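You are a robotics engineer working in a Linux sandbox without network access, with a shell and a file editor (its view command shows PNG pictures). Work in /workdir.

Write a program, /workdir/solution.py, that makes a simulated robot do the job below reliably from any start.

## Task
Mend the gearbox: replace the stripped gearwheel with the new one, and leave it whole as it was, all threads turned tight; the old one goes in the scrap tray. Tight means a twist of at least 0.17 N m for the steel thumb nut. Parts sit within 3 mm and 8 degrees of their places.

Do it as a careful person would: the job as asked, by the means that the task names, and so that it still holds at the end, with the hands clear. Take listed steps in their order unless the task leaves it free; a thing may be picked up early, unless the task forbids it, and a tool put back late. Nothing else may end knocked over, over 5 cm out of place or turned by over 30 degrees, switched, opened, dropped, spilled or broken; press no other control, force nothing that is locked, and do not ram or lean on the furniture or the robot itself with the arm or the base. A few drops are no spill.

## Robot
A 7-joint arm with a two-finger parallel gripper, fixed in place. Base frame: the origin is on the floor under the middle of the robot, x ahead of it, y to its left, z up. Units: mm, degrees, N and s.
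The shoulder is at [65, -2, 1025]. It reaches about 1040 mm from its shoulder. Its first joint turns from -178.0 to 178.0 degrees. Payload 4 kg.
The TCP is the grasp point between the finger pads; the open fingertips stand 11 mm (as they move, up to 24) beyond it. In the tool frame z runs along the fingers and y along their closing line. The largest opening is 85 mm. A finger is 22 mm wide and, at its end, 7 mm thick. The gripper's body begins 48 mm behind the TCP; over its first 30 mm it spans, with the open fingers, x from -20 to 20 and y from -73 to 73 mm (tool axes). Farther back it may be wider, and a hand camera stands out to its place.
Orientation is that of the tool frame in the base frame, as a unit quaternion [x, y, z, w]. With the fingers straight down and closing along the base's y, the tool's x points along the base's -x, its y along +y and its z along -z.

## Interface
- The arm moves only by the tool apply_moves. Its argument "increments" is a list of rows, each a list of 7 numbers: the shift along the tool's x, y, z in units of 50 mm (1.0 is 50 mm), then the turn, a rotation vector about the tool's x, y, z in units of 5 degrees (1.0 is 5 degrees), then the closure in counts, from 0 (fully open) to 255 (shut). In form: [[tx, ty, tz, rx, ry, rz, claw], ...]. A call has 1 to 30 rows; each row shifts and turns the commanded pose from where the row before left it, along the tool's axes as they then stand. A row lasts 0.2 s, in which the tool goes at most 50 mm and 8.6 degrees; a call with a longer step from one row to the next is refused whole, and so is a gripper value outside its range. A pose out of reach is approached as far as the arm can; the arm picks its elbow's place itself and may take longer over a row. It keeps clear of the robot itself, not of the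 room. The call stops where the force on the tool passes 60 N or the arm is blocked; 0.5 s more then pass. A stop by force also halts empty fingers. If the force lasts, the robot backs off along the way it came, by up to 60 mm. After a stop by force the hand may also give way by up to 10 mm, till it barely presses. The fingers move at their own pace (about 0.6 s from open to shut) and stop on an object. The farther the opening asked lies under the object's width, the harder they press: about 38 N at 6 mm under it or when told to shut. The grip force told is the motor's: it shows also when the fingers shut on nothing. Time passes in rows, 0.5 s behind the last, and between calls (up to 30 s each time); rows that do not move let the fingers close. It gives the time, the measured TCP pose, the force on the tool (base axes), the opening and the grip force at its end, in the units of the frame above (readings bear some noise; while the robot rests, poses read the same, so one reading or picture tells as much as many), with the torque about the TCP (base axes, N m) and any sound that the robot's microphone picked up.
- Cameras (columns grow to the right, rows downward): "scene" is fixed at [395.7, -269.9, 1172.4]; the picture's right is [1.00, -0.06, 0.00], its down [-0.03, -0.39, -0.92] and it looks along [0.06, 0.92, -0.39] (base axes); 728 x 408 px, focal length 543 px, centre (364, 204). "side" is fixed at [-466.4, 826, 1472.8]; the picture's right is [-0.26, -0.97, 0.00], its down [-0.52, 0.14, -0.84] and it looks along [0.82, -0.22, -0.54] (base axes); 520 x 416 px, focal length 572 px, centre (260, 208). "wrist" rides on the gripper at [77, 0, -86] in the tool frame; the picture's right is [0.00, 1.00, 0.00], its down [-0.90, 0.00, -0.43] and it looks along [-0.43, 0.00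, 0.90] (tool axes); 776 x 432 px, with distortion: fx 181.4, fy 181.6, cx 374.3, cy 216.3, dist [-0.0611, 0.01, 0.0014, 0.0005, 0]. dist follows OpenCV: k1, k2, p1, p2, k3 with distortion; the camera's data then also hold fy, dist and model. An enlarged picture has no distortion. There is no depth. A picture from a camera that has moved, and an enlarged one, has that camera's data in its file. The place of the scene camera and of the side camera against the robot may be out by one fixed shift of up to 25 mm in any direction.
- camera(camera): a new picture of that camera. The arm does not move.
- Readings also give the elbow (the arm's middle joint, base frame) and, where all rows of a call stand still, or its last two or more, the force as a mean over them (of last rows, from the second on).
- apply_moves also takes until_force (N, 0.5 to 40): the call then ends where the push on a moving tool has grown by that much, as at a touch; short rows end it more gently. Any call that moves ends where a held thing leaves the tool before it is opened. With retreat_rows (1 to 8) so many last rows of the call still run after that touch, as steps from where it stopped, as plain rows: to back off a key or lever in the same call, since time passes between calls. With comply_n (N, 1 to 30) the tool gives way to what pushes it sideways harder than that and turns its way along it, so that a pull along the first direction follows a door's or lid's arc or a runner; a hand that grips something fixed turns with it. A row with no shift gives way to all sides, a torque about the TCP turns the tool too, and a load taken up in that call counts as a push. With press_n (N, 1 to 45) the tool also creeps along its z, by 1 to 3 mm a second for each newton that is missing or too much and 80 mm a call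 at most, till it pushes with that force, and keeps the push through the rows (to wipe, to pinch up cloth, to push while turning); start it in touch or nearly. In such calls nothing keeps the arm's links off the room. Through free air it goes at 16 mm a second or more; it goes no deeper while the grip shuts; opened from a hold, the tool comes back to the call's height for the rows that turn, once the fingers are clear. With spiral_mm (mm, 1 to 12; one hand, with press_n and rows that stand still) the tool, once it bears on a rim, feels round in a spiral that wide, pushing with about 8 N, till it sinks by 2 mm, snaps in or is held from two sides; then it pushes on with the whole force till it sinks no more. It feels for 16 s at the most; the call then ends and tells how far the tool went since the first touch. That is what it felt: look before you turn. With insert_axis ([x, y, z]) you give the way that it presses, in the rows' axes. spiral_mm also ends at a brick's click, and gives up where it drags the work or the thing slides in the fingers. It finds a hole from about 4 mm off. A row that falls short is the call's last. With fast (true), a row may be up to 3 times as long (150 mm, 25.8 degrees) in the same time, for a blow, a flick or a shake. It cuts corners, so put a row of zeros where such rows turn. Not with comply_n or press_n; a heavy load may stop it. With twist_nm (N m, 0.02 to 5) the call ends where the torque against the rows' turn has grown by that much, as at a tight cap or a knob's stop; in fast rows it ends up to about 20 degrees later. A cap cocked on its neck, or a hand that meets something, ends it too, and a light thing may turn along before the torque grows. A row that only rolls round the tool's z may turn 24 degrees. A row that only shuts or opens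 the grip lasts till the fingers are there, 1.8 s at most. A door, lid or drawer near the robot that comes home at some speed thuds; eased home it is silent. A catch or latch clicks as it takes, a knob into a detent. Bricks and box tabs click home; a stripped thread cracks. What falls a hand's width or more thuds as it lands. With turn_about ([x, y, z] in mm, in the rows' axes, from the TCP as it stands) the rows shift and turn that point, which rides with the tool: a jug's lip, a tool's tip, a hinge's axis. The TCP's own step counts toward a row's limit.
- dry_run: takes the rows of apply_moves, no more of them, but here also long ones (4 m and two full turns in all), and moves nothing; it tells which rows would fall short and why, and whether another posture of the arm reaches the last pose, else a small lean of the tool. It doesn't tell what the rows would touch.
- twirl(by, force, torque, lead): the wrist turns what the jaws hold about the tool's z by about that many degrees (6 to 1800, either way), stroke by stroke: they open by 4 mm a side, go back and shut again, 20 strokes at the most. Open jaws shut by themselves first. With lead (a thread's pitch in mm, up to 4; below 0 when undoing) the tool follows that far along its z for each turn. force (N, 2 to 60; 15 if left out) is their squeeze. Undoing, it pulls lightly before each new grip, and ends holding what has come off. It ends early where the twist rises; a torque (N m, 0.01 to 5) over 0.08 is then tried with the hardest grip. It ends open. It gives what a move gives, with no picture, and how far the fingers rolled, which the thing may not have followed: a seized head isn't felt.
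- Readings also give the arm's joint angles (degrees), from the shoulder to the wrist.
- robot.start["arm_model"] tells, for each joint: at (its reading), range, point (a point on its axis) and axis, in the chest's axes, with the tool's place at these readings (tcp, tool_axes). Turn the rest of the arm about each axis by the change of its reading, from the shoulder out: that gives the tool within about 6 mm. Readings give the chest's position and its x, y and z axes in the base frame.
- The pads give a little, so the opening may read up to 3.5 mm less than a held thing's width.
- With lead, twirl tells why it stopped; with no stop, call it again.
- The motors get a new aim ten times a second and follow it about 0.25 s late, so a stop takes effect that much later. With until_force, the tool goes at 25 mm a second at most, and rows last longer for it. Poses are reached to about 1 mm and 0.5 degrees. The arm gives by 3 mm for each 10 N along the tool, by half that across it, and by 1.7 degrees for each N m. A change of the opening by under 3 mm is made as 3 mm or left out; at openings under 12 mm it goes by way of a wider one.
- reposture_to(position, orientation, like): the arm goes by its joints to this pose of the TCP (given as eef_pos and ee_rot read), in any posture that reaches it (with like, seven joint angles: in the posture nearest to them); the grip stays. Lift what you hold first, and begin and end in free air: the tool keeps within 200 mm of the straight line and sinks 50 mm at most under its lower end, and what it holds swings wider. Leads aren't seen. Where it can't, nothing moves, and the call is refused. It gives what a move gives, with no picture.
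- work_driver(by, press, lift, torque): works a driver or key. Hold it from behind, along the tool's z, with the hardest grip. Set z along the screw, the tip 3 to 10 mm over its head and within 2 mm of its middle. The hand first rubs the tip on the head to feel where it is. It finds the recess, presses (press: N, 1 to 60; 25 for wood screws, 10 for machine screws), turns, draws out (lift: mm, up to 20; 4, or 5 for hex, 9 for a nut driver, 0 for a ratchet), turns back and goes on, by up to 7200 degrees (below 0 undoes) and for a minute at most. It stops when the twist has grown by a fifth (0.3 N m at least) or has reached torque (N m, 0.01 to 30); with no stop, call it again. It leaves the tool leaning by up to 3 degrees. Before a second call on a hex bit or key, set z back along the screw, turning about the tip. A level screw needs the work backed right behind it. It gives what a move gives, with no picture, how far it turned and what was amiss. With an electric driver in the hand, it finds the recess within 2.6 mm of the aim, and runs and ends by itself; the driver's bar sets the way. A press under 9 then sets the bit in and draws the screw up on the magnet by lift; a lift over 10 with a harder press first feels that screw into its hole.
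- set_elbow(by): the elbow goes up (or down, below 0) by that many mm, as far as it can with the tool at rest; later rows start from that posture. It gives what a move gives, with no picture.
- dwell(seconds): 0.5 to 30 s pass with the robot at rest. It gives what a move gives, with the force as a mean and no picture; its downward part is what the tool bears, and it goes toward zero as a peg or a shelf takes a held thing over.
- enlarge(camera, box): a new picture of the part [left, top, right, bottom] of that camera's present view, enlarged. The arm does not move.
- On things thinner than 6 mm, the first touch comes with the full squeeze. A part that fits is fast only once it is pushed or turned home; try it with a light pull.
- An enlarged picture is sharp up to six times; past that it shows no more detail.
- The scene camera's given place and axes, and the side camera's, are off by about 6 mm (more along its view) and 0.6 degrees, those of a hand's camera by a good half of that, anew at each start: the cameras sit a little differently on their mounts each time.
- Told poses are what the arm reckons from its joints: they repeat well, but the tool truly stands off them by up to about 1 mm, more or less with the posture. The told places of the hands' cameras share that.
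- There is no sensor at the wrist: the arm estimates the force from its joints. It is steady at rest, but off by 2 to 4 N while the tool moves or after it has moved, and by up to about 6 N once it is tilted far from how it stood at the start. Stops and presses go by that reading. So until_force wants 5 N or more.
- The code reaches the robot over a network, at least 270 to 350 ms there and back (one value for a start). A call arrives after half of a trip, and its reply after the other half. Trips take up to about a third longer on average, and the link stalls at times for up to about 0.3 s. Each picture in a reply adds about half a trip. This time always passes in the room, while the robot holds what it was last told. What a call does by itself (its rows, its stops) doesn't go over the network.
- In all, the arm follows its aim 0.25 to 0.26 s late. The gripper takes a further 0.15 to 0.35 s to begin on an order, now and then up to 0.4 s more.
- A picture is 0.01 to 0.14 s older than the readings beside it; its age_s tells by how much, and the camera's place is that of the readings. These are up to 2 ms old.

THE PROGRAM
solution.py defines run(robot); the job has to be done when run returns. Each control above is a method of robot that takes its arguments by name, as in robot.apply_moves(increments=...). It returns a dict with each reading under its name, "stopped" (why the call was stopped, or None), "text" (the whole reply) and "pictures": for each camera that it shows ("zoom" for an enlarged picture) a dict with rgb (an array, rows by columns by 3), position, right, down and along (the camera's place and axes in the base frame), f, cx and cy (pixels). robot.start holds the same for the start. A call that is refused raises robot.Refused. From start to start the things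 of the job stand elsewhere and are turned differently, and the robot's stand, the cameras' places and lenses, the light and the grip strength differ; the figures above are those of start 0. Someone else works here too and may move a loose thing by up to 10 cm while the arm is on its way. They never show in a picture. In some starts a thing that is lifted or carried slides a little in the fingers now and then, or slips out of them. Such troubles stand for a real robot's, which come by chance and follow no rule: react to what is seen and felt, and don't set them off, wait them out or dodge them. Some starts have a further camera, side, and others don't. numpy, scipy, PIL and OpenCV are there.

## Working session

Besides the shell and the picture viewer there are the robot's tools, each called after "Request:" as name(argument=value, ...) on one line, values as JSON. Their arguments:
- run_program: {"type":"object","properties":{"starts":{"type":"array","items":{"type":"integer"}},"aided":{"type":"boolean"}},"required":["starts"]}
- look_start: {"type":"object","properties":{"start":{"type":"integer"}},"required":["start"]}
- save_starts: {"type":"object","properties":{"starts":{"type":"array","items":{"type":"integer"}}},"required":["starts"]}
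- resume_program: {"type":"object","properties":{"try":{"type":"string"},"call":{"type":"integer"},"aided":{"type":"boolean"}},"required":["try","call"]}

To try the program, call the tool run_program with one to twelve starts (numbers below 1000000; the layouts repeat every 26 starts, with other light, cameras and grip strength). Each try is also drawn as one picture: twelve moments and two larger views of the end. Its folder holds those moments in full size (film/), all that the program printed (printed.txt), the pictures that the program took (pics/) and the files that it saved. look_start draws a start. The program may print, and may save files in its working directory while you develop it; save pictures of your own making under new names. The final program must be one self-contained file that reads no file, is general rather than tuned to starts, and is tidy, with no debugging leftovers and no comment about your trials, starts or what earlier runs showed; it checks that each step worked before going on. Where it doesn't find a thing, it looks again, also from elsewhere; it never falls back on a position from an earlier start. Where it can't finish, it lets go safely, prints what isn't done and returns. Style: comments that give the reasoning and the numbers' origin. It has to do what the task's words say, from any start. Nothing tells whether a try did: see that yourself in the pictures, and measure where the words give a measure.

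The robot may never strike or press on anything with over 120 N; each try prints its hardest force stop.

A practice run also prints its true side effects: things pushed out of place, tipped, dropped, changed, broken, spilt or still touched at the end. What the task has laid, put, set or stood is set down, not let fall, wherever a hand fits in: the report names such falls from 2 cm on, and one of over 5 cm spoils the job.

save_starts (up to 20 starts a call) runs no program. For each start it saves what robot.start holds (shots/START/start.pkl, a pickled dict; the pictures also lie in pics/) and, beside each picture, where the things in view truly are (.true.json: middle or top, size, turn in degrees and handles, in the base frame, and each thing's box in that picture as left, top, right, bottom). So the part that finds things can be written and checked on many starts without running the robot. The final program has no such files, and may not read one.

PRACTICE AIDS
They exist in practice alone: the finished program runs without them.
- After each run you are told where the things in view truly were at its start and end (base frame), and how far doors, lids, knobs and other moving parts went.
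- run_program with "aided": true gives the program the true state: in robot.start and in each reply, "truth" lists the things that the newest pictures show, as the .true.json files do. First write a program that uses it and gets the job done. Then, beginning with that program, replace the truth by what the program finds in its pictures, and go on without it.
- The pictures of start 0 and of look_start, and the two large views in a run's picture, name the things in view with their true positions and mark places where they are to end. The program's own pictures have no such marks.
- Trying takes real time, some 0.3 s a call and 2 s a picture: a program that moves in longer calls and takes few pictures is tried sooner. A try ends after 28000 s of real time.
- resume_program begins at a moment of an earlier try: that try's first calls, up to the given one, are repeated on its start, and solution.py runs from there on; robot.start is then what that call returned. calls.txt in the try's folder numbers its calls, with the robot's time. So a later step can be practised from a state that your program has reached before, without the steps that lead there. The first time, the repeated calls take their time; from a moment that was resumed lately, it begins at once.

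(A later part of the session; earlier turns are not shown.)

```bash
cd /workdir && cat src/a_head.py src/b_shapes.py
```

```text
"""Mend the winder gearbox: swap the stripped gearwheel for the new one.

The leaflet's steps 9 to 4 are undone (crank wheel, two thumb nuts, bridge, spacer,
output gear, gearwheel), the stripped wheel is laid in the scrap tray, and the steps are
done again with the new wheel.

Everything is found by fitting edge models of the parts to pictures of the hand camera.
The gearbox stands loose on the table and any part may be moved or may slip, so a thing is
looked for right before it is touched, and each step is checked before the next begins.

Units: mm, degrees, N, N m. A pose is a 4 x 4 matrix, in the base frame unless said otherwise.
"""
from collections import namedtuple

import cv2
import numpy as np
from scipy.optimize import least_squares
from scipy.spatial.transform import Rotation

UP = np.array([0.0, 0.0, 1.0])


# ----------------------------------------------------------------------------- poses

def pose(at=(0, 0, 0), yaw=0.0, turn=None):
    """The pose at a place, turned by yaw about z or by the rotation vector `turn`."""
    T = np.eye(4)
    T[:3, :3] = Rotation.from_rotvec(UP * yaw if turn is None else turn, degrees=True).as_matrix()
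    T[:3, 3] = at
    return T


def inv(T):
    return np.linalg.inv(T)


def apply(T, points):
    return np.asarray(points, float) @ T[:3, :3].T + T[:3, 3]


def shifted(T, by):
    return pose(by) @ T


def placed(T, at):
    """The same orientation at another place."""
    return shifted(T, np.asarray(at, float) - T[:3, 3])


def at_height(T, z):
    return shifted(T, UP * (z - T[2, 3]))


def turned(T, turn, about):
    """T after a turn by a rotation vector (base axes) about a point."""
    return pose(about, turn=turn) @ pose(-np.asarray(about, float)) @ T


def turn_of(T):
    return Rotation.from_matrix(T[:3, :3]).as_rotvec(degrees=True)


def yaw_of(T):
    return float(np.degrees(np.arctan2(T[1, 0], T[0, 0])))


def tilt_of(T):
    return float(np.degrees(np.arccos(np.clip(T[2, 2], -1, 1))))


def wrap(angle, period=360.0):
    return (angle + period / 2) % period - period / 2


def heading(angle):
    return np.array([np.cos(np.radians(angle)), np.sin(np.radians(angle)), 0.0])


def norm(v):
    return np.linalg.norm(v, axis=-1)


def unit(v):
    return v / np.maximum(norm(v), 1e-9)[..., None]


# ----------------------------------------------------------------------------- shapes

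def ring(radius, corners=48, at=(0, 0), phase=0.0):
    angle = np.radians(phase + np.arange(corners) * 360 / corners)
    return np.c_[np.cos(angle), np.sin(angle)] * radius + at


def oblong(x0, x1, y0, y1):
    return np.array([[x0, y0], [x1, y0], [x1, y1], [x0, y1]], float)


class Shape:
    """A rigid thing as edges to match in pictures and upright solids that hide edges.

    The origin is the middle of its foot. `period` is the turn about z that leaves it looking
    the same (0 for a round thing)."""

    def __init__(self, period=360.0):
        self.period = period
        self.lines = []      # (points, tangents, facing: seen only from above 1, from below -1, or 0)
        self.solids = []     # (convex outline, bottom, top)
        self.drums = []      # (middle, radius, bottom, top): their flanks depend on the view

    def outline(self, corners, z, spacing=1.0, closed=True, facing=0):
        corners = np.vstack([corners, corners[:1]]) if closed else np.asarray(corners)
        sides = np.diff(corners, axis=0)
        ends = np.r_[0, np.cumsum(norm(sides))]
        count = max(int(ends[-1] / spacing), 2)
        along = (np.arange(count) + 0.5) * ends[-1] / count
        i = np.searchsorted(ends, along) - 1
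        points = corners[i] + unit(sides[i]) * (along - ends[i])[:, None]
        self.lines.append((np.c_[points, np.full(count, z)], np.c_[unit(sides[i]), np.zeros(count)], facing))

    def prism(self, corners, bottom, top, spacing=1.0):
        self.solids.append((corners, bottom, top))
        self.outline(corners, top, spacing)
        self.outline(corners, bottom, 2 * spacing)
        self.lines += [upright_line(corner, bottom, top) for corner in corners]

    def drum(self, radius, bottom, top, at=(0, 0), chamfer=0.0):
        self.solids.append((ring(radius, 16, at), bottom, top - chamfer))
        self.drums.append((np.array(at, float), radius, bottom, top - chamfer))
        self.outline(ring(radius - chamfer, at=at), top, min(1.0, radius / 8))
        self.outline(ring(radius, at=at), bottom, 2.0)
        if chamfer:
            self.outline(ring(radius, at=at), top - chamfer)

    def wheel(self, teeth, bottom, top, phase, missing=()):
        """Spur teeth of module 2.5. Above and below, each ends in a roof 1.5 mm high, of which
        the ridge and the eaves show."""
        root, pitch = 1.25 * teeth - 3.125, 360 / teeth
        self.solids.append((ring(root, 24), bottom, top))
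        self.solids.append((ring(root + 2.5, 24), bottom + 2, top - 2))
        gap = root * np.array([heading(a)[:2] for a in np.linspace(115 / root, pitch - 115 / root, 3)])
        radii = root + np.array([0.3, 3.1, 5.1])
        ridge = np.c_[radii, [0.85, 0.75, 0.35]]
        eaves = np.c_[radii, [1.85 if teeth > 12 else 1.45, 1.45, 0.6]]
        for k in range(teeth):
            axes = pose(yaw=phase + k * pitch)[:2, :2].T
            for z, facing in ((bottom, -1), (top, 1)):
                self.outline(gap @ axes, z, closed=False, facing=facing)
                for side in (() if k in missing else (1, -1)):
                    self.outline(ridge * [1, side] @ axes, z, 1.5, False, facing)
                    self.outline(eaves * [1, side] @ axes, z - 1.5 * facing, 1.5, False, facing)

    def edges(self, eye):
        """Points and tangents of all edges, for a camera at `eye` in the shape's frame."""
        lines = [line for line in self.lines if line[2] * eye[2] >= 0]
        for middle, radius, bottom, top in self.drums:
            way = eye[:2] - middle
            if norm(way) > 2 * radius + 0.1 * abs(eye[2]):
                aim = np.degrees(np.arctan2(way[1], way[0]))
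                half = np.degrees(np.arccos(radius / norm(way)))
                lines += [upright_line(middle + radius * heading(aim + s * half)[:2], bottom, top)
                          for s in (1, -1)]
        return np.vstack([line[0] for line in lines]), np.vstack([line[1] for line in lines])

    def hides(self, points, eye):
        """Which points (shape's frame) lie behind a solid. The solids are taken 0.25 mm small,
        so that they do not hide their own rims."""
        hidden = np.zeros(len(points), bool)
        for corners, bottom, top in self.solids:
            side = unit(np.roll(corners, -1, 0) - corners)
            normals = np.vstack([np.c_[side[:, 1], -side[:, 0], np.zeros(len(side))], UP, -UP])
            offsets = np.r_[(normals[:-2, :2] * corners).sum(1), top, -bottom] - 0.25
            a, b = points @ normals.T - offsets, eye @ normals.T - offsets
            cross = a / np.where(np.abs(a - b) < 1e-9, 1e-9, a - b)
            enter = np.where((a > 0) & (b <= 0), cross, 0).max(1)
            leave = np.where((a <= 0) & (b > 0), cross, 1).min(1)
            hidden |= (enter < leave) & ~((a > 0) & (b > 0)).any(1)
        return hidden

    def hull(self):
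        """Points that span the thing."""
        return np.vstack([line[0] for line in self.lines])


def upright_line(xy, bottom, top):
    z = np.arange(bottom + 1.0, top - 0.5, 1.5)
    return np.c_[np.tile(xy, (len(z), 1)), z], np.tile(UP, (len(z), 1)), 0


# The sizes below are the parts' own, measured in enlarged pictures. The gearbox's frame has x
# from the crank to the output gear. The shafts stand (24 + 10) * 2.5 / 2 mm apart.
SHAFTS, STUDS = 42.5, 95.0


def base_shape():
    s = Shape()
    s.solids.append((oblong(-110, 110, -45, 45), 0, 8.8))
    s.outline(oblong(-109.8, 109.8, -44.8, 44.8), 8.8, 2.0)
    s.outline(ring(5, at=(-SHAFTS, -30)), 10.3, 0.6)                  # the red dot
    for x in (-STUDS, STUDS):
        s.prism(ring(7.0, 6, (x, 0), 30), 10, 44)
        s.drum(3, 44, 58, (x, 0), chamfer=1.0)
    for x, top in ((0, 51), (SHAFTS, 47)):
        s.drum(4, 12, top, (x, 0), chamfer=1.2)
    s.drum(8, 12, 22, (SHAFTS, 0))                                    # the spacer that stays
    return s


def pinion_shape():
    s = Shape(180)
    s.wheel(10, 0, 9, 0)
    s.drum(8, 9, 40)
    s.prism(ring(5.8, 6, phase=30), 40, 50.5, 0.7)
    s.outline(ring(4.4, 6, phase=30), 52, 0.5)
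    return s


def gearwheel_shape(missing=()):
    s = Shape(360 if missing else 180)
    s.wheel(24, 0, 9, 7.5, missing)
    s.wheel(10, 9, 20, 0)
    s.drum(7.2, 20, 21)
    for z in (0, 21):
        s.outline(ring(4.3), z, 0.5)
    return s


def output_shape():
    s = Shape(15)
    s.wheel(24, 0, 9, 7.5)
    s.drum(8, 9, 32)
    for z in (0, 32):
        s.outline(ring(4.3), z, 0.5)
    return s


def spacer_shape():
    s = Shape(0)
    s.drum(8, 0, 10)
    for z in (0, 10):
        s.outline(ring(5.3), z)
    return s


def bridge_shape():
    s = Shape(180)
    s.prism(oblong(-108, 108, -19, 19), 0, 5, 2.0)
    for y in (-19, 15.5):
        s.prism(oblong(-30, 30, y, y + 3.5), 5, 11.6, 2.0)
    for x, radius in ((-STUDS, 3.8), (-SHAFTS, 8.8), (0, 4.8), (SHAFTS, 8.8), (STUDS, 3.8)):
        for z in (0, 5):
            s.outline(ring(radius, at=(x, 0)), z)
    return s


def nut_shape():
    s = Shape(30)
    s.drum(7, 0, 3)
    s.prism(ring(12, 12), 3, 14, 0.7)
    for z in (0, 14):
        s.outline(ring(3.2, 12), z, 0.7)
    return s


def crank_shape():
    s = Shape()
    s.prism(ring(11, 6, phase=30), 0, 14)
    s.drum(23, 14, 23, chamfer=1.0)
    s.drum(5, 23, 41, (0, -15), chamfer=1.2)
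    return s


def tray_shape():
    s = Shape(180)
    for inset in (0.3, 2.7):
        x, y = 65 - inset, 55 - inset
        for side in ([[-55, -y], [55, -y]], [[-55, y], [55, y]], [[-x, -45], [-x, 45]], [[x, -45], [x, 45]]):
            s.outline(np.array(side), 28, 3.0, closed=False)
    return s


def fingertip(opening):
    """How far the fingertips stand beyond the TCP (found by touching a top at these openings)."""
    return float(np.interp(opening, [0, 25, 45, 65, 85], [24.0, 24.0, 22.0, 18.0, 11.0]))


def hand_shape(opening):
    """Blocks around the gripper in the tool's frame; they only serve to hide edges."""
    s, half, tip = Shape(), opening / 2, fingertip(opening)
    for x, y0, y1, z0, z1 in ((12, half - 0.6, half + 9, tip - 40, tip + 1),
                              (12, half + 5, half + 19, tip - 40, tip - 3),
                              (16, half + 5, half + 34, tip - 60, tip - 28),
                              (21, min(half, 22) - 5, half + 36, -90, tip - 43)):
        s.solids += [(oblong(-x, x, y0, y1), z0, z1), (oblong(-x, x, -y1, -y0), z0, z1)]
    s.solids.append((oblong(-38, 30, -73, 73), -140, -47))
    return s
```

```bash
cd /workdir && cat src/c_vision.py; cat dev.py
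```

```text
# ----------------------------------------------------------------------------- vision

Fit = namedtuple("Fit", "pose score count")   # score: the share of the visible edges that are there


class View:
    """A picture without distortion and the pose of its camera (x right, y down, z ahead)."""

    def __init__(self, picture, correction=np.eye(4)):
        self.told = np.eye(4)
        axes = np.array([picture["right"], picture["down"], picture["along"]], float).T
        self.told[:3, :3] = Rotation.from_matrix(axes).as_matrix()
        self.told[:3, 3] = picture["position"]
        self.camera = self.told @ correction
        self.f = float(picture["f"])
        self.centre = np.array([picture["cx"], picture["cy"]]) - 0.5   # pixels count from their middles
        self.rgb = np.ascontiguousarray(picture["rgb"], np.uint8)
        self.size = np.array(self.rgb.shape[1::-1])
        self.lab = cv2.GaussianBlur(cv2.cvtColor(self.rgb.astype(np.float32) / 255, cv2.COLOR_RGB2Lab), (0, 0), 0.8)
        self.blockers = []     # (shape, pose) of what is known to stand in this picture's way

    @property
    def eye(self):
        return self.camera[:3, 3]

    def project(self, points):
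        local = (points - self.eye) @ self.camera[:3, :3]
        return self.centre + self.f * local[..., :2] / np.maximum(local[..., 2:], 1.0)

    def rays(self, pixels):
        flat = (np.asarray(pixels, float) - self.centre) / self.f
        return np.concatenate([flat, np.ones_like(flat[..., :1])], -1) @ self.camera[:3, :3].T

    def on_level(self, pixels, z):
        rays = self.rays(pixels)
        return self.eye + rays * (z - self.eye[2]) / np.minimum(rays[..., 2:], -1e-3)

    def inside(self, pixels, margin=3):
        return ((pixels >= margin) & (pixels < self.size - 1 - margin)).all(-1)

    def sample(self, image, pixels):
        return cv2.remap(image, pixels.astype(np.float32), None, cv2.INTER_LINEAR, borderMode=cv2.BORDER_REPLICATE)

    def pixel_size(self, point):
        return max(float((point - self.eye) @ self.camera[:3, 2]), 30.0) / self.f

    def open_to(self, points, things=()):
        """Which points lie in the picture and behind nothing that is known."""
        seen = self.inside(self.project(points))
        for shape, T in [*things, *self.blockers]:
            back = inv(T)
            seen[seen] = ~shape.hides(apply(back, points[seen]), apply(back, self.eye))
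        return seen


def visible_edges(view, body, T, others=()):
    """Edge points and tangents, in the body's frame, of a body (shapes with their poses in it) at T."""
    points, tangents = [], []
    for shape, inner in body:
        p, t = shape.edges(apply(inv(T @ inner), view.eye))
        points.append(apply(inner, p))
        tangents.append(t @ inner[:3, :3].T)
    points, tangents = np.vstack(points), np.vstack(tangents)
    world = apply(T, points)
    seen = view.open_to(world, [(shape, T @ inner) for shape, inner in body] + list(others))
    seen &= norm(np.cross(unit(world - view.eye), tangents @ T[:3, :3].T)) > 0.25   # not seen end on
    return points[seen], tangents[seen]


def match_edges(view, points, tangents, reach):
    """Looks across each edge, `reach` pixels either way, for a step of colour.

    Returns the normals of the planes through the eye and the steps, how many pixels off they
    lie, and where one was found."""
    pixels = view.project(points)
    along = unit(view.project(points + 0.1 * tangents) - pixels)
    across = np.c_[-along[:, 1], along[:, 0]]
    steps = np.arange(-int(reach) - 3, int(reach) + 4)
    line = pixels[:, None] + steps[None, :, None] * across[:, None]
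    colour = sum(view.sample(view.lab, line + k * along[:, None]) for k in (-1.5, 0, 1.5)) / 3
    slope = norm(colour[:, 2:] - colour[:, :-2]) / 2
    left, middle, right = slope[:, :-2], slope[:, 1:-1], slope[:, 2:]
    steps = steps[2:-2]
    peak = (middle >= left) & (middle > right) & (middle > 0.9)       # grain stays under this
    merit = peak * np.sqrt(middle) * np.exp(-0.5 * (steps / (0.6 * reach + 0.3)) ** 2)
    rows, best = np.arange(len(points)), merit.argmax(1)
    a, b, c = left[rows, best], middle[rows, best], right[rows, best]
    off = steps[best] + np.clip(0.5 * (a - c) / np.minimum(a - 2 * b + c, -1e-6), -0.5, 0.5)
    hit = pixels + off[:, None] * across
    return unit(np.cross(view.rays(hit), view.rays(hit + along))), off, merit[rows, best] > 0


def refine(view, body, T, slack, others=(), reach=2.0, axes=np.eye(3)):
    """Moves a body from T till its edges lie on the picture's.

    slack: how far T may be out along and about the three `axes` (mm and degrees; 0 holds it).
    reach: how far from its edge a step of colour is looked for at first (mm)."""
    points, tangents = visible_edges(view, body, T, others)
    if len(points) < 20:
        return Fit(T, 0.0, len(points))
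    pivot = apply(T, [0, 0, points[:, 2].mean()])
    size = view.pixel_size(apply(T, points.mean(0)))
    fine = max(0.3 / size, 1.2)
    basis = np.kron(np.eye(2), axes) * slack
    moved, now = np.zeros(6), T
    for pixels in np.r_[np.geomspace(max(reach / size, fine), fine, 6), fine, fine]:
        world = apply(now, points)
        planes, off, found = match_edges(view, world, tangents @ now[:3, :3].T, pixels)
        error = ((world - view.eye) * planes).sum(1)
        slopes = np.c_[planes, np.radians(np.cross(world - pivot, planes))] @ basis
        step = np.zeros(6)
        for _ in range(4):   # least squares, reweighted against stray matches; 0.5 mm noise a point
            weight = found / (1 + ((error + slopes @ step) / (0.4 * pixels * size)) ** 2) ** 2 / 0.5 ** 2
            step = -np.linalg.solve(slopes.T @ (slopes * weight[:, None]) + np.eye(6),
                                    slopes.T @ (weight * error) + moved)
        moved += step
        twist = basis @ moved
        now = shifted(turned(T, twist[3:], pivot), twist[:3])
    return Fit(now, float(np.mean(found & (np.abs(off) < fine))), len(points))


def edge_maps(view, blur):
    """For eight directions, how surely an edge runs that way near each pixel of a picture shrunk
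    to about `blur` of its pixels a pixel. Returns the maps and the shrink factor."""
    shrink = min(1.0, 1.5 / blur)
    lab = cv2.resize(view.lab, None, fx=shrink, fy=shrink, interpolation=cv2.INTER_AREA)
    gx, gy = cv2.Sobel(lab, -1, 1, 0) / 8, cv2.Sobel(lab, -1, 0, 1) / 8
    xx, yy, xy = (gx * gx).sum(2), (gy * gy).sum(2), (gx * gy).sum(2)
    strength = (xx + yy) / (xx + yy + 2.0 ** 2)
    normal = 0.5 * np.arctan2(2 * xy, xx - yy)
    maps = [cv2.GaussianBlur(strength * (np.sin(normal - k * np.pi / 8) ** 6 - 0.2), (0, 0), 0.8) for k in range(8)]
    return np.pad(np.array(maps), ((0, 0), (1, 1), (1, 1))), shrink


def search(view, body, guesses, span, slack, others=(), keep=4):
    """Slides each guessed pose over the level, `span` mm either way, and refines the best few."""
    size = view.pixel_size(guesses[0][:3, 3])
    stride = max(span / 20, 0.7, 1.2 * size)
    maps, shrink = edge_maps(view, stride / size)
    line = np.arange(-int(span / stride), int(span / stride) + 1) * stride
    grid = np.array([[x, y, 0] for x in line for y in line])
    ranked = []
    for T in guesses:
        points, tangents = visible_edges(view, body, T, others)
        if len(points) < 20:
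            continue
        pick = np.random.default_rng(0).permutation(len(points))[:300]
        world = apply(T, points[pick])
        way = view.project(world + 0.1 * tangents[pick] @ T[:3, :3].T) - view.project(world)
        which = np.round(np.arctan2(way[:, 1], way[:, 0]) * 8 / np.pi).astype(int) % 8
        cells = np.floor((view.project(world + grid[:, None]) + 0.5) * shrink).astype(int) + 1
        cells = np.clip(cells, 0, np.array(maps.shape[:0:-1]) - 1)
        merit = maps[which, cells[..., 1], cells[..., 0]].mean(1)
        ranked.append((merit.max(), shifted(T, grid[merit.argmax()])))
    ranked.sort(key=lambda entry: -entry[0])
    fits = [refine(view, body, T, slack, others, reach=1.5 * stride) for _, T in ranked[:keep]]
    return max(fits, key=lambda fit: fit.score, default=Fit(guesses[0], 0.0, 0))


def solve_mount(views, body, fits, table):
    """The hand camera's true pose in its told one, from views of a body that stands on the table.

    Only the right correction lets the views from all sides agree on where the body is."""
    matches = []
    for view, fit in zip(views, fits):
        points, tangents = visible_edges(view, body, fit.pose)
        planes, _, found = match_edges(view, apply(fit.pose, points), tangents @ fit.pose[:3, :3].T, 1.5)
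        matches.append((view.told, points[found], planes[found] @ view.camera[:3, :3]))

    def errors(x):
        correction, T = pose(x[:3], turn=x[3:6]), pose((x[6], x[7], table), x[8])
        return np.concatenate([(apply(inv(told @ correction) @ T, points) * planes).sum(1)
                               for told, points, planes in matches])

    x = least_squares(errors, np.r_[np.zeros(6), fits[0].pose[:2, 3], yaw_of(fits[0].pose)], loss="soft_l1").x
    return pose(x[:3], turn=x[3:6]), pose((x[6], x[7], table), x[8]), float(np.median(np.abs(errors(x))))


# Hue range (OpenCV's 0 to 180, may wrap) and least saturation. Colour only says where to look;
# the edges decide.
BLUE, GREEN, ORANGE, RED = (102, 122, 95), (45, 90, 70), (4, 14, 105), (170, 184, 130)


def colour_mask(rgb, colour):
    hsv = cv2.cvtColor(cv2.GaussianBlur(rgb, (0, 0), 0.7), cv2.COLOR_RGB2HSV).astype(int)
    low, high, saturation = colour
    return ((hsv[..., 0] - low) % 180 <= high - low) & (hsv[..., 1] >= saturation) & (hsv[..., 2] >= 25)


def patches(mask, join):
    """The pixels (column, row) of each patch of a mask, the largest first; gaps of `join` are bridged."""
    count, labels = cv2.connectedComponents(cv2.dilate(mask.astype(np.uint8), np.ones((join, join), np.uint8)))
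    labels = labels * mask
    sizes = np.bincount(labels.ravel(), minlength=count)
    return [np.argwhere(labels == k)[:, ::-1].astype(float) for k in np.argsort(-sizes)[:30] if k and sizes[k] >= 12]


def bridge_sightings(picture):
    """Rays to blue patches with green beside them, as (eye, direction, area at unit distance)."""
    view = View(picture)
    near_green = cv2.dilate(colour_mask(view.rgb, GREEN).astype(np.uint8), np.ones((9, 9), np.uint8))
    sightings = []
    for pixels in patches(colour_mask(view.rgb, BLUE), 7)[:8]:
        if near_green[pixels[:, 1].astype(int), pixels[:, 0].astype(int)].any():
            lens = np.array([[view.f, 0, view.centre[0]], [0, view.f, view.centre[1]], [0, 0, 1]])
            bend = np.array(picture.get("dist", np.zeros(5)), float)
            ray = view.rays(cv2.undistortPoints(pixels.mean(0)[None, None], lens, bend, P=lens).ravel())
            sightings.append((view.eye, unit(ray), len(pixels) / view.f ** 2 / norm(ray) ** 3))
    return sightings


def crossings(sightings):
    """Places where two rays meet on something of about the bridge's size, the likeliest first."""
    found = []
    for i, (eye, ray, area) in enumerate(sightings):
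        for eye2, ray2, area2 in sightings[:i]:
            if norm(eye - eye2) > 100 and abs(ray @ ray2) < 0.98:
                far, far2 = np.linalg.lstsq(np.c_[ray, -ray2], eye2 - eye, rcond=None)[0]
                a, b = eye + far * ray, eye2 + far2 * ray2
                shown = sorted([area * far ** 2, area2 * far2 ** 2])     # its top has 8200 mm2
                if min(far, far2) > 150 and norm(a - b) < 60 and shown[0] > 300 and shown[1] < 10000:
                    found.append((shown[0], (a + b) / 2))
    places = []
    for _, place in sorted(found, key=lambda entry: -entry[0]):
        if all(norm(place - other) > 80 for other in places):
            places.append(place)
    return places


import glob,pickle,time,sys
for f in ['a_head','b_shapes','c_vision']: exec(compile(open(f'/workdir/src/{f}.py').read(),f,'exec'))
np.set_printoptions(precision=2,suppress=True,linewidth=160)
S=dict(base=base_shape(),pinion=pinion_shape(),old=gearwheel_shape((16,17,18,19)),new=gearwheel_shape(),output=output_shape(),spacer=spacer_shape(),bridge=bridge_shape(),nutL=nut_shape(),crank=crank_shape(),tray=tray_shape()); S['nutR']=S['nutL']
SEAT=dict(base=pose(),pinion=pose((-42.5,0,12)),old=pose((0,0,12)),output=pose((42.5,0,22)),spacer=pose((0,0,33)),bridge=pose((0,0,44)),nutL=pose((-95,0,49)),nutR=pose((95,0,49)),crank=pose((-42.5,0,52)))
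def body(names): return [(S[n],SEAT[n]) for n in names]
def load(fn,corr=np.eye(4)):
    d=pickle.load(open(fn,'rb')); v=View(d['pic'],corr)
    tool=pose(d['pos']); tool[:3,:3]=Rotation.from_quat(d['rot']).as_matrix()
    v.tool=tool; v.blockers=[(hand_shape(d['w']),tool)]; v.truth={t['name']:t for t in d['truth'] or []}
    return v
def draw(v,b,T,others=(),k=2,im=None):
    if im is None: im=cv2.resize(v.rgb[:,:,::-1],None,fx=k,fy=k,interpolation=cv2.INTER_CUBIC)
    p,t=visible_edges(v,b,T,others); w=apply(T,p)
    if len(w)==0: return im
    fine=max(.3/v.pixel_size(w.mean(0)),1.2)
    _,off,found=match_edges(v,w,t@T[:3,:3].T,fine)
    for q,ok in zip(v.project(w),found&(abs(off)<fine)):
        cv2.circle(im,tuple(int(x) for x in np.round(((q+.5)*k-.5)*16)),16,(0,255,0) if ok else (255,0,255),-1,cv2.LINE_AA,4)
    return im
```

```bash
cd /workdir && cat devlib.py exph.py exp.py; cat t1.py; ls runs; nproc; free -g
```

```text
import numpy as np, cv2, pickle, time
T0=time.time()
from scipy.spatial.transform import Rotation as Rot
np.set_printoptions(precision=2, suppress=True)
LOG=open('log.txt','w')
def log(*a): print(*a,file=LOG,flush=True)
def down(yaw):
    return Rot.from_euler('z', yaw, degrees=True) * Rot.from_quat([0,1,0,0])
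def tip(w): return np.interp(w,[0,25,45,65,85],[24,24.2,22.2,18.1,11.1])
class Arm:
    def __init__(s, robot):
        s.r = robot; s.last = robot.start; s.w = robot.start['gripper_width']; s.n=0
        if robot.start['gripper_force']>5: s.w-=8
        s.yaw=-130; s.sync()
    def sync(s):
        s.p = np.array(s.last['eef_pos'], float); s.R = Rot.from_quat(s.last['ee_rot'])
        x=s.R.apply([-1,0,0]); y=np.degrees(np.arctan2(x[1],x[0])); s.yaw=(y+310)%360-310
    def rep(s,tag):
        L=s.last
        log(tag,'t',L['t'],'rt',int(time.time()-T0),'j7',L['joint angles'][6], s.p, round(s.yaw,1),'err', np.array(L['eef_pos'])-s.p, (Rot.from_quat(L['ee_rot'])*s.R.inv()).as_rotvec(degrees=True), 'F', L['contact_force'],'T',L['ft_torque'], 'w', L['gripper_width'], L['gripper_force'], L['text'].split('1.0]]')[-1].strip())
    def goto(s, p=None, yaw=None, w=None, step=40, still=0, dyaw=8, **kw):
        p = s.p if p is None else np.array(p, float)
        yaw = s.yaw if yaw is None else yaw
        if w is not None: s.w=w
        claw=float(np.clip(255*(1-s.w/85),0,255))
        n = int(max(1, np.ceil(np.linalg.norm(p-s.p)/step), np.ceil(abs(yaw-s.yaw)/dyaw)))
        rows = []; Rc = s.R
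        for i in range(n):
            Rn=down(s.yaw+(yaw-s.yaw)*(i+1)/n)
            rows.append([*(Rc.inv().apply((p-s.p)/n)/50), *((Rc.inv()*Rn).as_rotvec(degrees=True)/5), claw])
            Rc = Rn
        rows += [[0]*6+[claw]]*still
        p0=s.p
        for i in range(0,len(rows),30):
            s.last = L = s.r.apply_moves(increments=[[float(v) for v in r] for r in rows[i:i+30]], **kw)
            if L['stopped']: break
        s.p, s.R, s.yaw = p, Rc, yaw
        if L['stopped'] or 'press_n' in kw:
            d=p-p0
            if np.linalg.norm(d)>0 and 'until_force' in kw:
                s.p=p0+d*((np.array(L['eef_pos'])-p0)@d)/(d@d)
            else: s.sync()
        s.rep('go')
        return s.last
    def z(s,z,**kw): return s.goto([s.p[0],s.p[1],z],**kw)
    def call(s,name,**kw):
        s.last=getattr(s.r,name)(**kw); s.sync(); s.rep(name+str(kw)); return s.last
    def zoom(s,P,rad,cam='wrist',name=None):
        if cam=='wrist':
            C=s.p+s.R.apply([77,0,-86]); A=s.R.apply([[0,1,0],[-.9026,0,-.4306],[-.4306,0,.9026]]); f,cx,cy=181.4,374.3,216.3
        else:
            c=s.cams[cam]; C=c['position']; A=np.array([c['right'],c['down'],c['along']]); f,cx,cy=c['f'],c['cx'],c['cy']
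        d=A@(np.array(P)-C); x,y=cx+f*d[0]/d[2],cy+f*d[1]/d[2]; h=f*rad/d[2]
        H,W={'wrist':(432,776),'scene':(408,728),'side':(416,520)}[cam]
        r=s.r.enlarge(camera=cam,box=[max(0,int(x-h)),max(0,int(y-h)),min(W,int(x+h)),min(H,int(y+h))])
        s.n+=1
        pickle.dump({'pic':r['pictures']['zoom'],'truth':r.get('truth'),'pos':s.last['eef_pos'],'rot':s.last['ee_rot'],'w':s.last['gripper_width']},open(f'z{s.n:02d}_{name}.pkl','wb'))
        cv2.imwrite(f'z{s.n:02d}_{name}.png',r['pictures']['zoom']['rgb'][:,:,::-1])
        return r
    def over(s,P,h,yaw,w=None):
        s.goto(np.array([P[0],P[1],P[2]+h])-down(yaw).apply([77,0,-86]),yaw,w)
B = np.array([529.0,472.3,0]); U=np.array([1,-1,0])/2**.5; V=np.array([1,1,0])/2**.5
G=lambda u,v,z: B+u*U+v*V+[0,0,z]
def tr(r,n): log('   TRUE',[(t['name'][:8],t['centre'],t['yaw'],t['tilt']) for t in r['truth'] if n in t['name'] and 'centre' in t])
def setdown(a,P,ztcp,w,yaw=None):
    a.goto([P[0],P[1],a.p[2]],yaw,dyaw=8.5); a.z(ztcp+4); a.z(ztcp-5,step=1.5,until_force=6); a.goto(w=w); a.z(860)
def run(robot):
    global B
    a = Arm(robot); a.cams=robot.start['pictures']
    T = {t['name']: t for t in robot.start['truth']}
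    B = np.array(T['gear bridge']['centre'])*[1,1,0]
    a.goto(G(0,-130,1000),-135)
    r=a.zoom(G(0,-40,740),230,name='overview')
    T.update({t['name']: t for t in r['truth']})
    for yaw in (-45,-135,-225,-300):
        a.goto(G(0,-10,870),yaw,dyaw=8.5 if yaw==-45 else 23.9,still=1)
        a.zoom(G(0,0,775),125 if yaw!=-135 else 70,name='cal')
    for u,v,z in ((-70,-77,880),(70,-77,880),(0,-77,860)):
        a.goto(G(u,v,z),-135,still=1)
        a.zoom(G(0,0,775),72,name='cal')
    a.goto(G(0,-100,780),w=25); a.z(755,step=1.5,until_force=6); a.z(860)
    P=T['gearwheel']['centre']
    a.over([P[0],P[1],755],190,-135); a.over([P[0],P[1],755],140,-135); a.zoom([P[0],P[1],755],38,name='new')
    a.z(900)
    P=T['scrap tray']['centre']
    a.over([P[0],P[1],760],220,-135); a.zoom([P[0],P[1],760],100,name='tray')
from dev import *
full=body(SEAT); out={}
for s,tz in ((0,739.8),(19,738.9),(15,739.3),(22,739.6),(9,739.5),(5,740)):
  vs=[];fs=[]
  for fn in sorted(glob.glob(f'runs/009_start{s}/z*cal.pkl')):
    v=load(fn); c=v.truth['gear bridge']['centre']; t=time.time()
    if len(sys.argv)>1: v.centre+=float(sys.argv[1])
    f=search(v,full,[pose((c[0],c[1],z),-45) for z in (732,736,740,744,748)],10,[5,5,5,1,1,3],keep=2)
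    f=refine(v,full,f.pose,[5,5,5,1,1,3],reach=1); vs.append(v); fs.append(f)
  C,T,e=solve_mount(vs,full,fs,tz); out[s]=C
  print(s,C[:3,3],turn_of(C),T[:3,3],round(yaw_of(T),2),round(e,3),[round(f.score,2) for f in fs])
  o=[]
  for v in vs:
    v.camera=v.told@C; f=refine(v,full,T,[5,5,5,0,0,3]); o.append([*(f.pose[:3,3]-T[:3,3]),yaw_of(f.pose)+45])
  print(np.array(o).T)
pickle.dump(out,open('corr.pkl','wb'))
003_start0
004_start0
005_start0
006_start0
007_start0
008_start0
009_start0
009_start15
009_start19
009_start22
009_start5
009_start9
2
               total        used        free      shared  buff/cache   available
Mem:               3           0           3           0           0           3
Swap:              0           0           0
```

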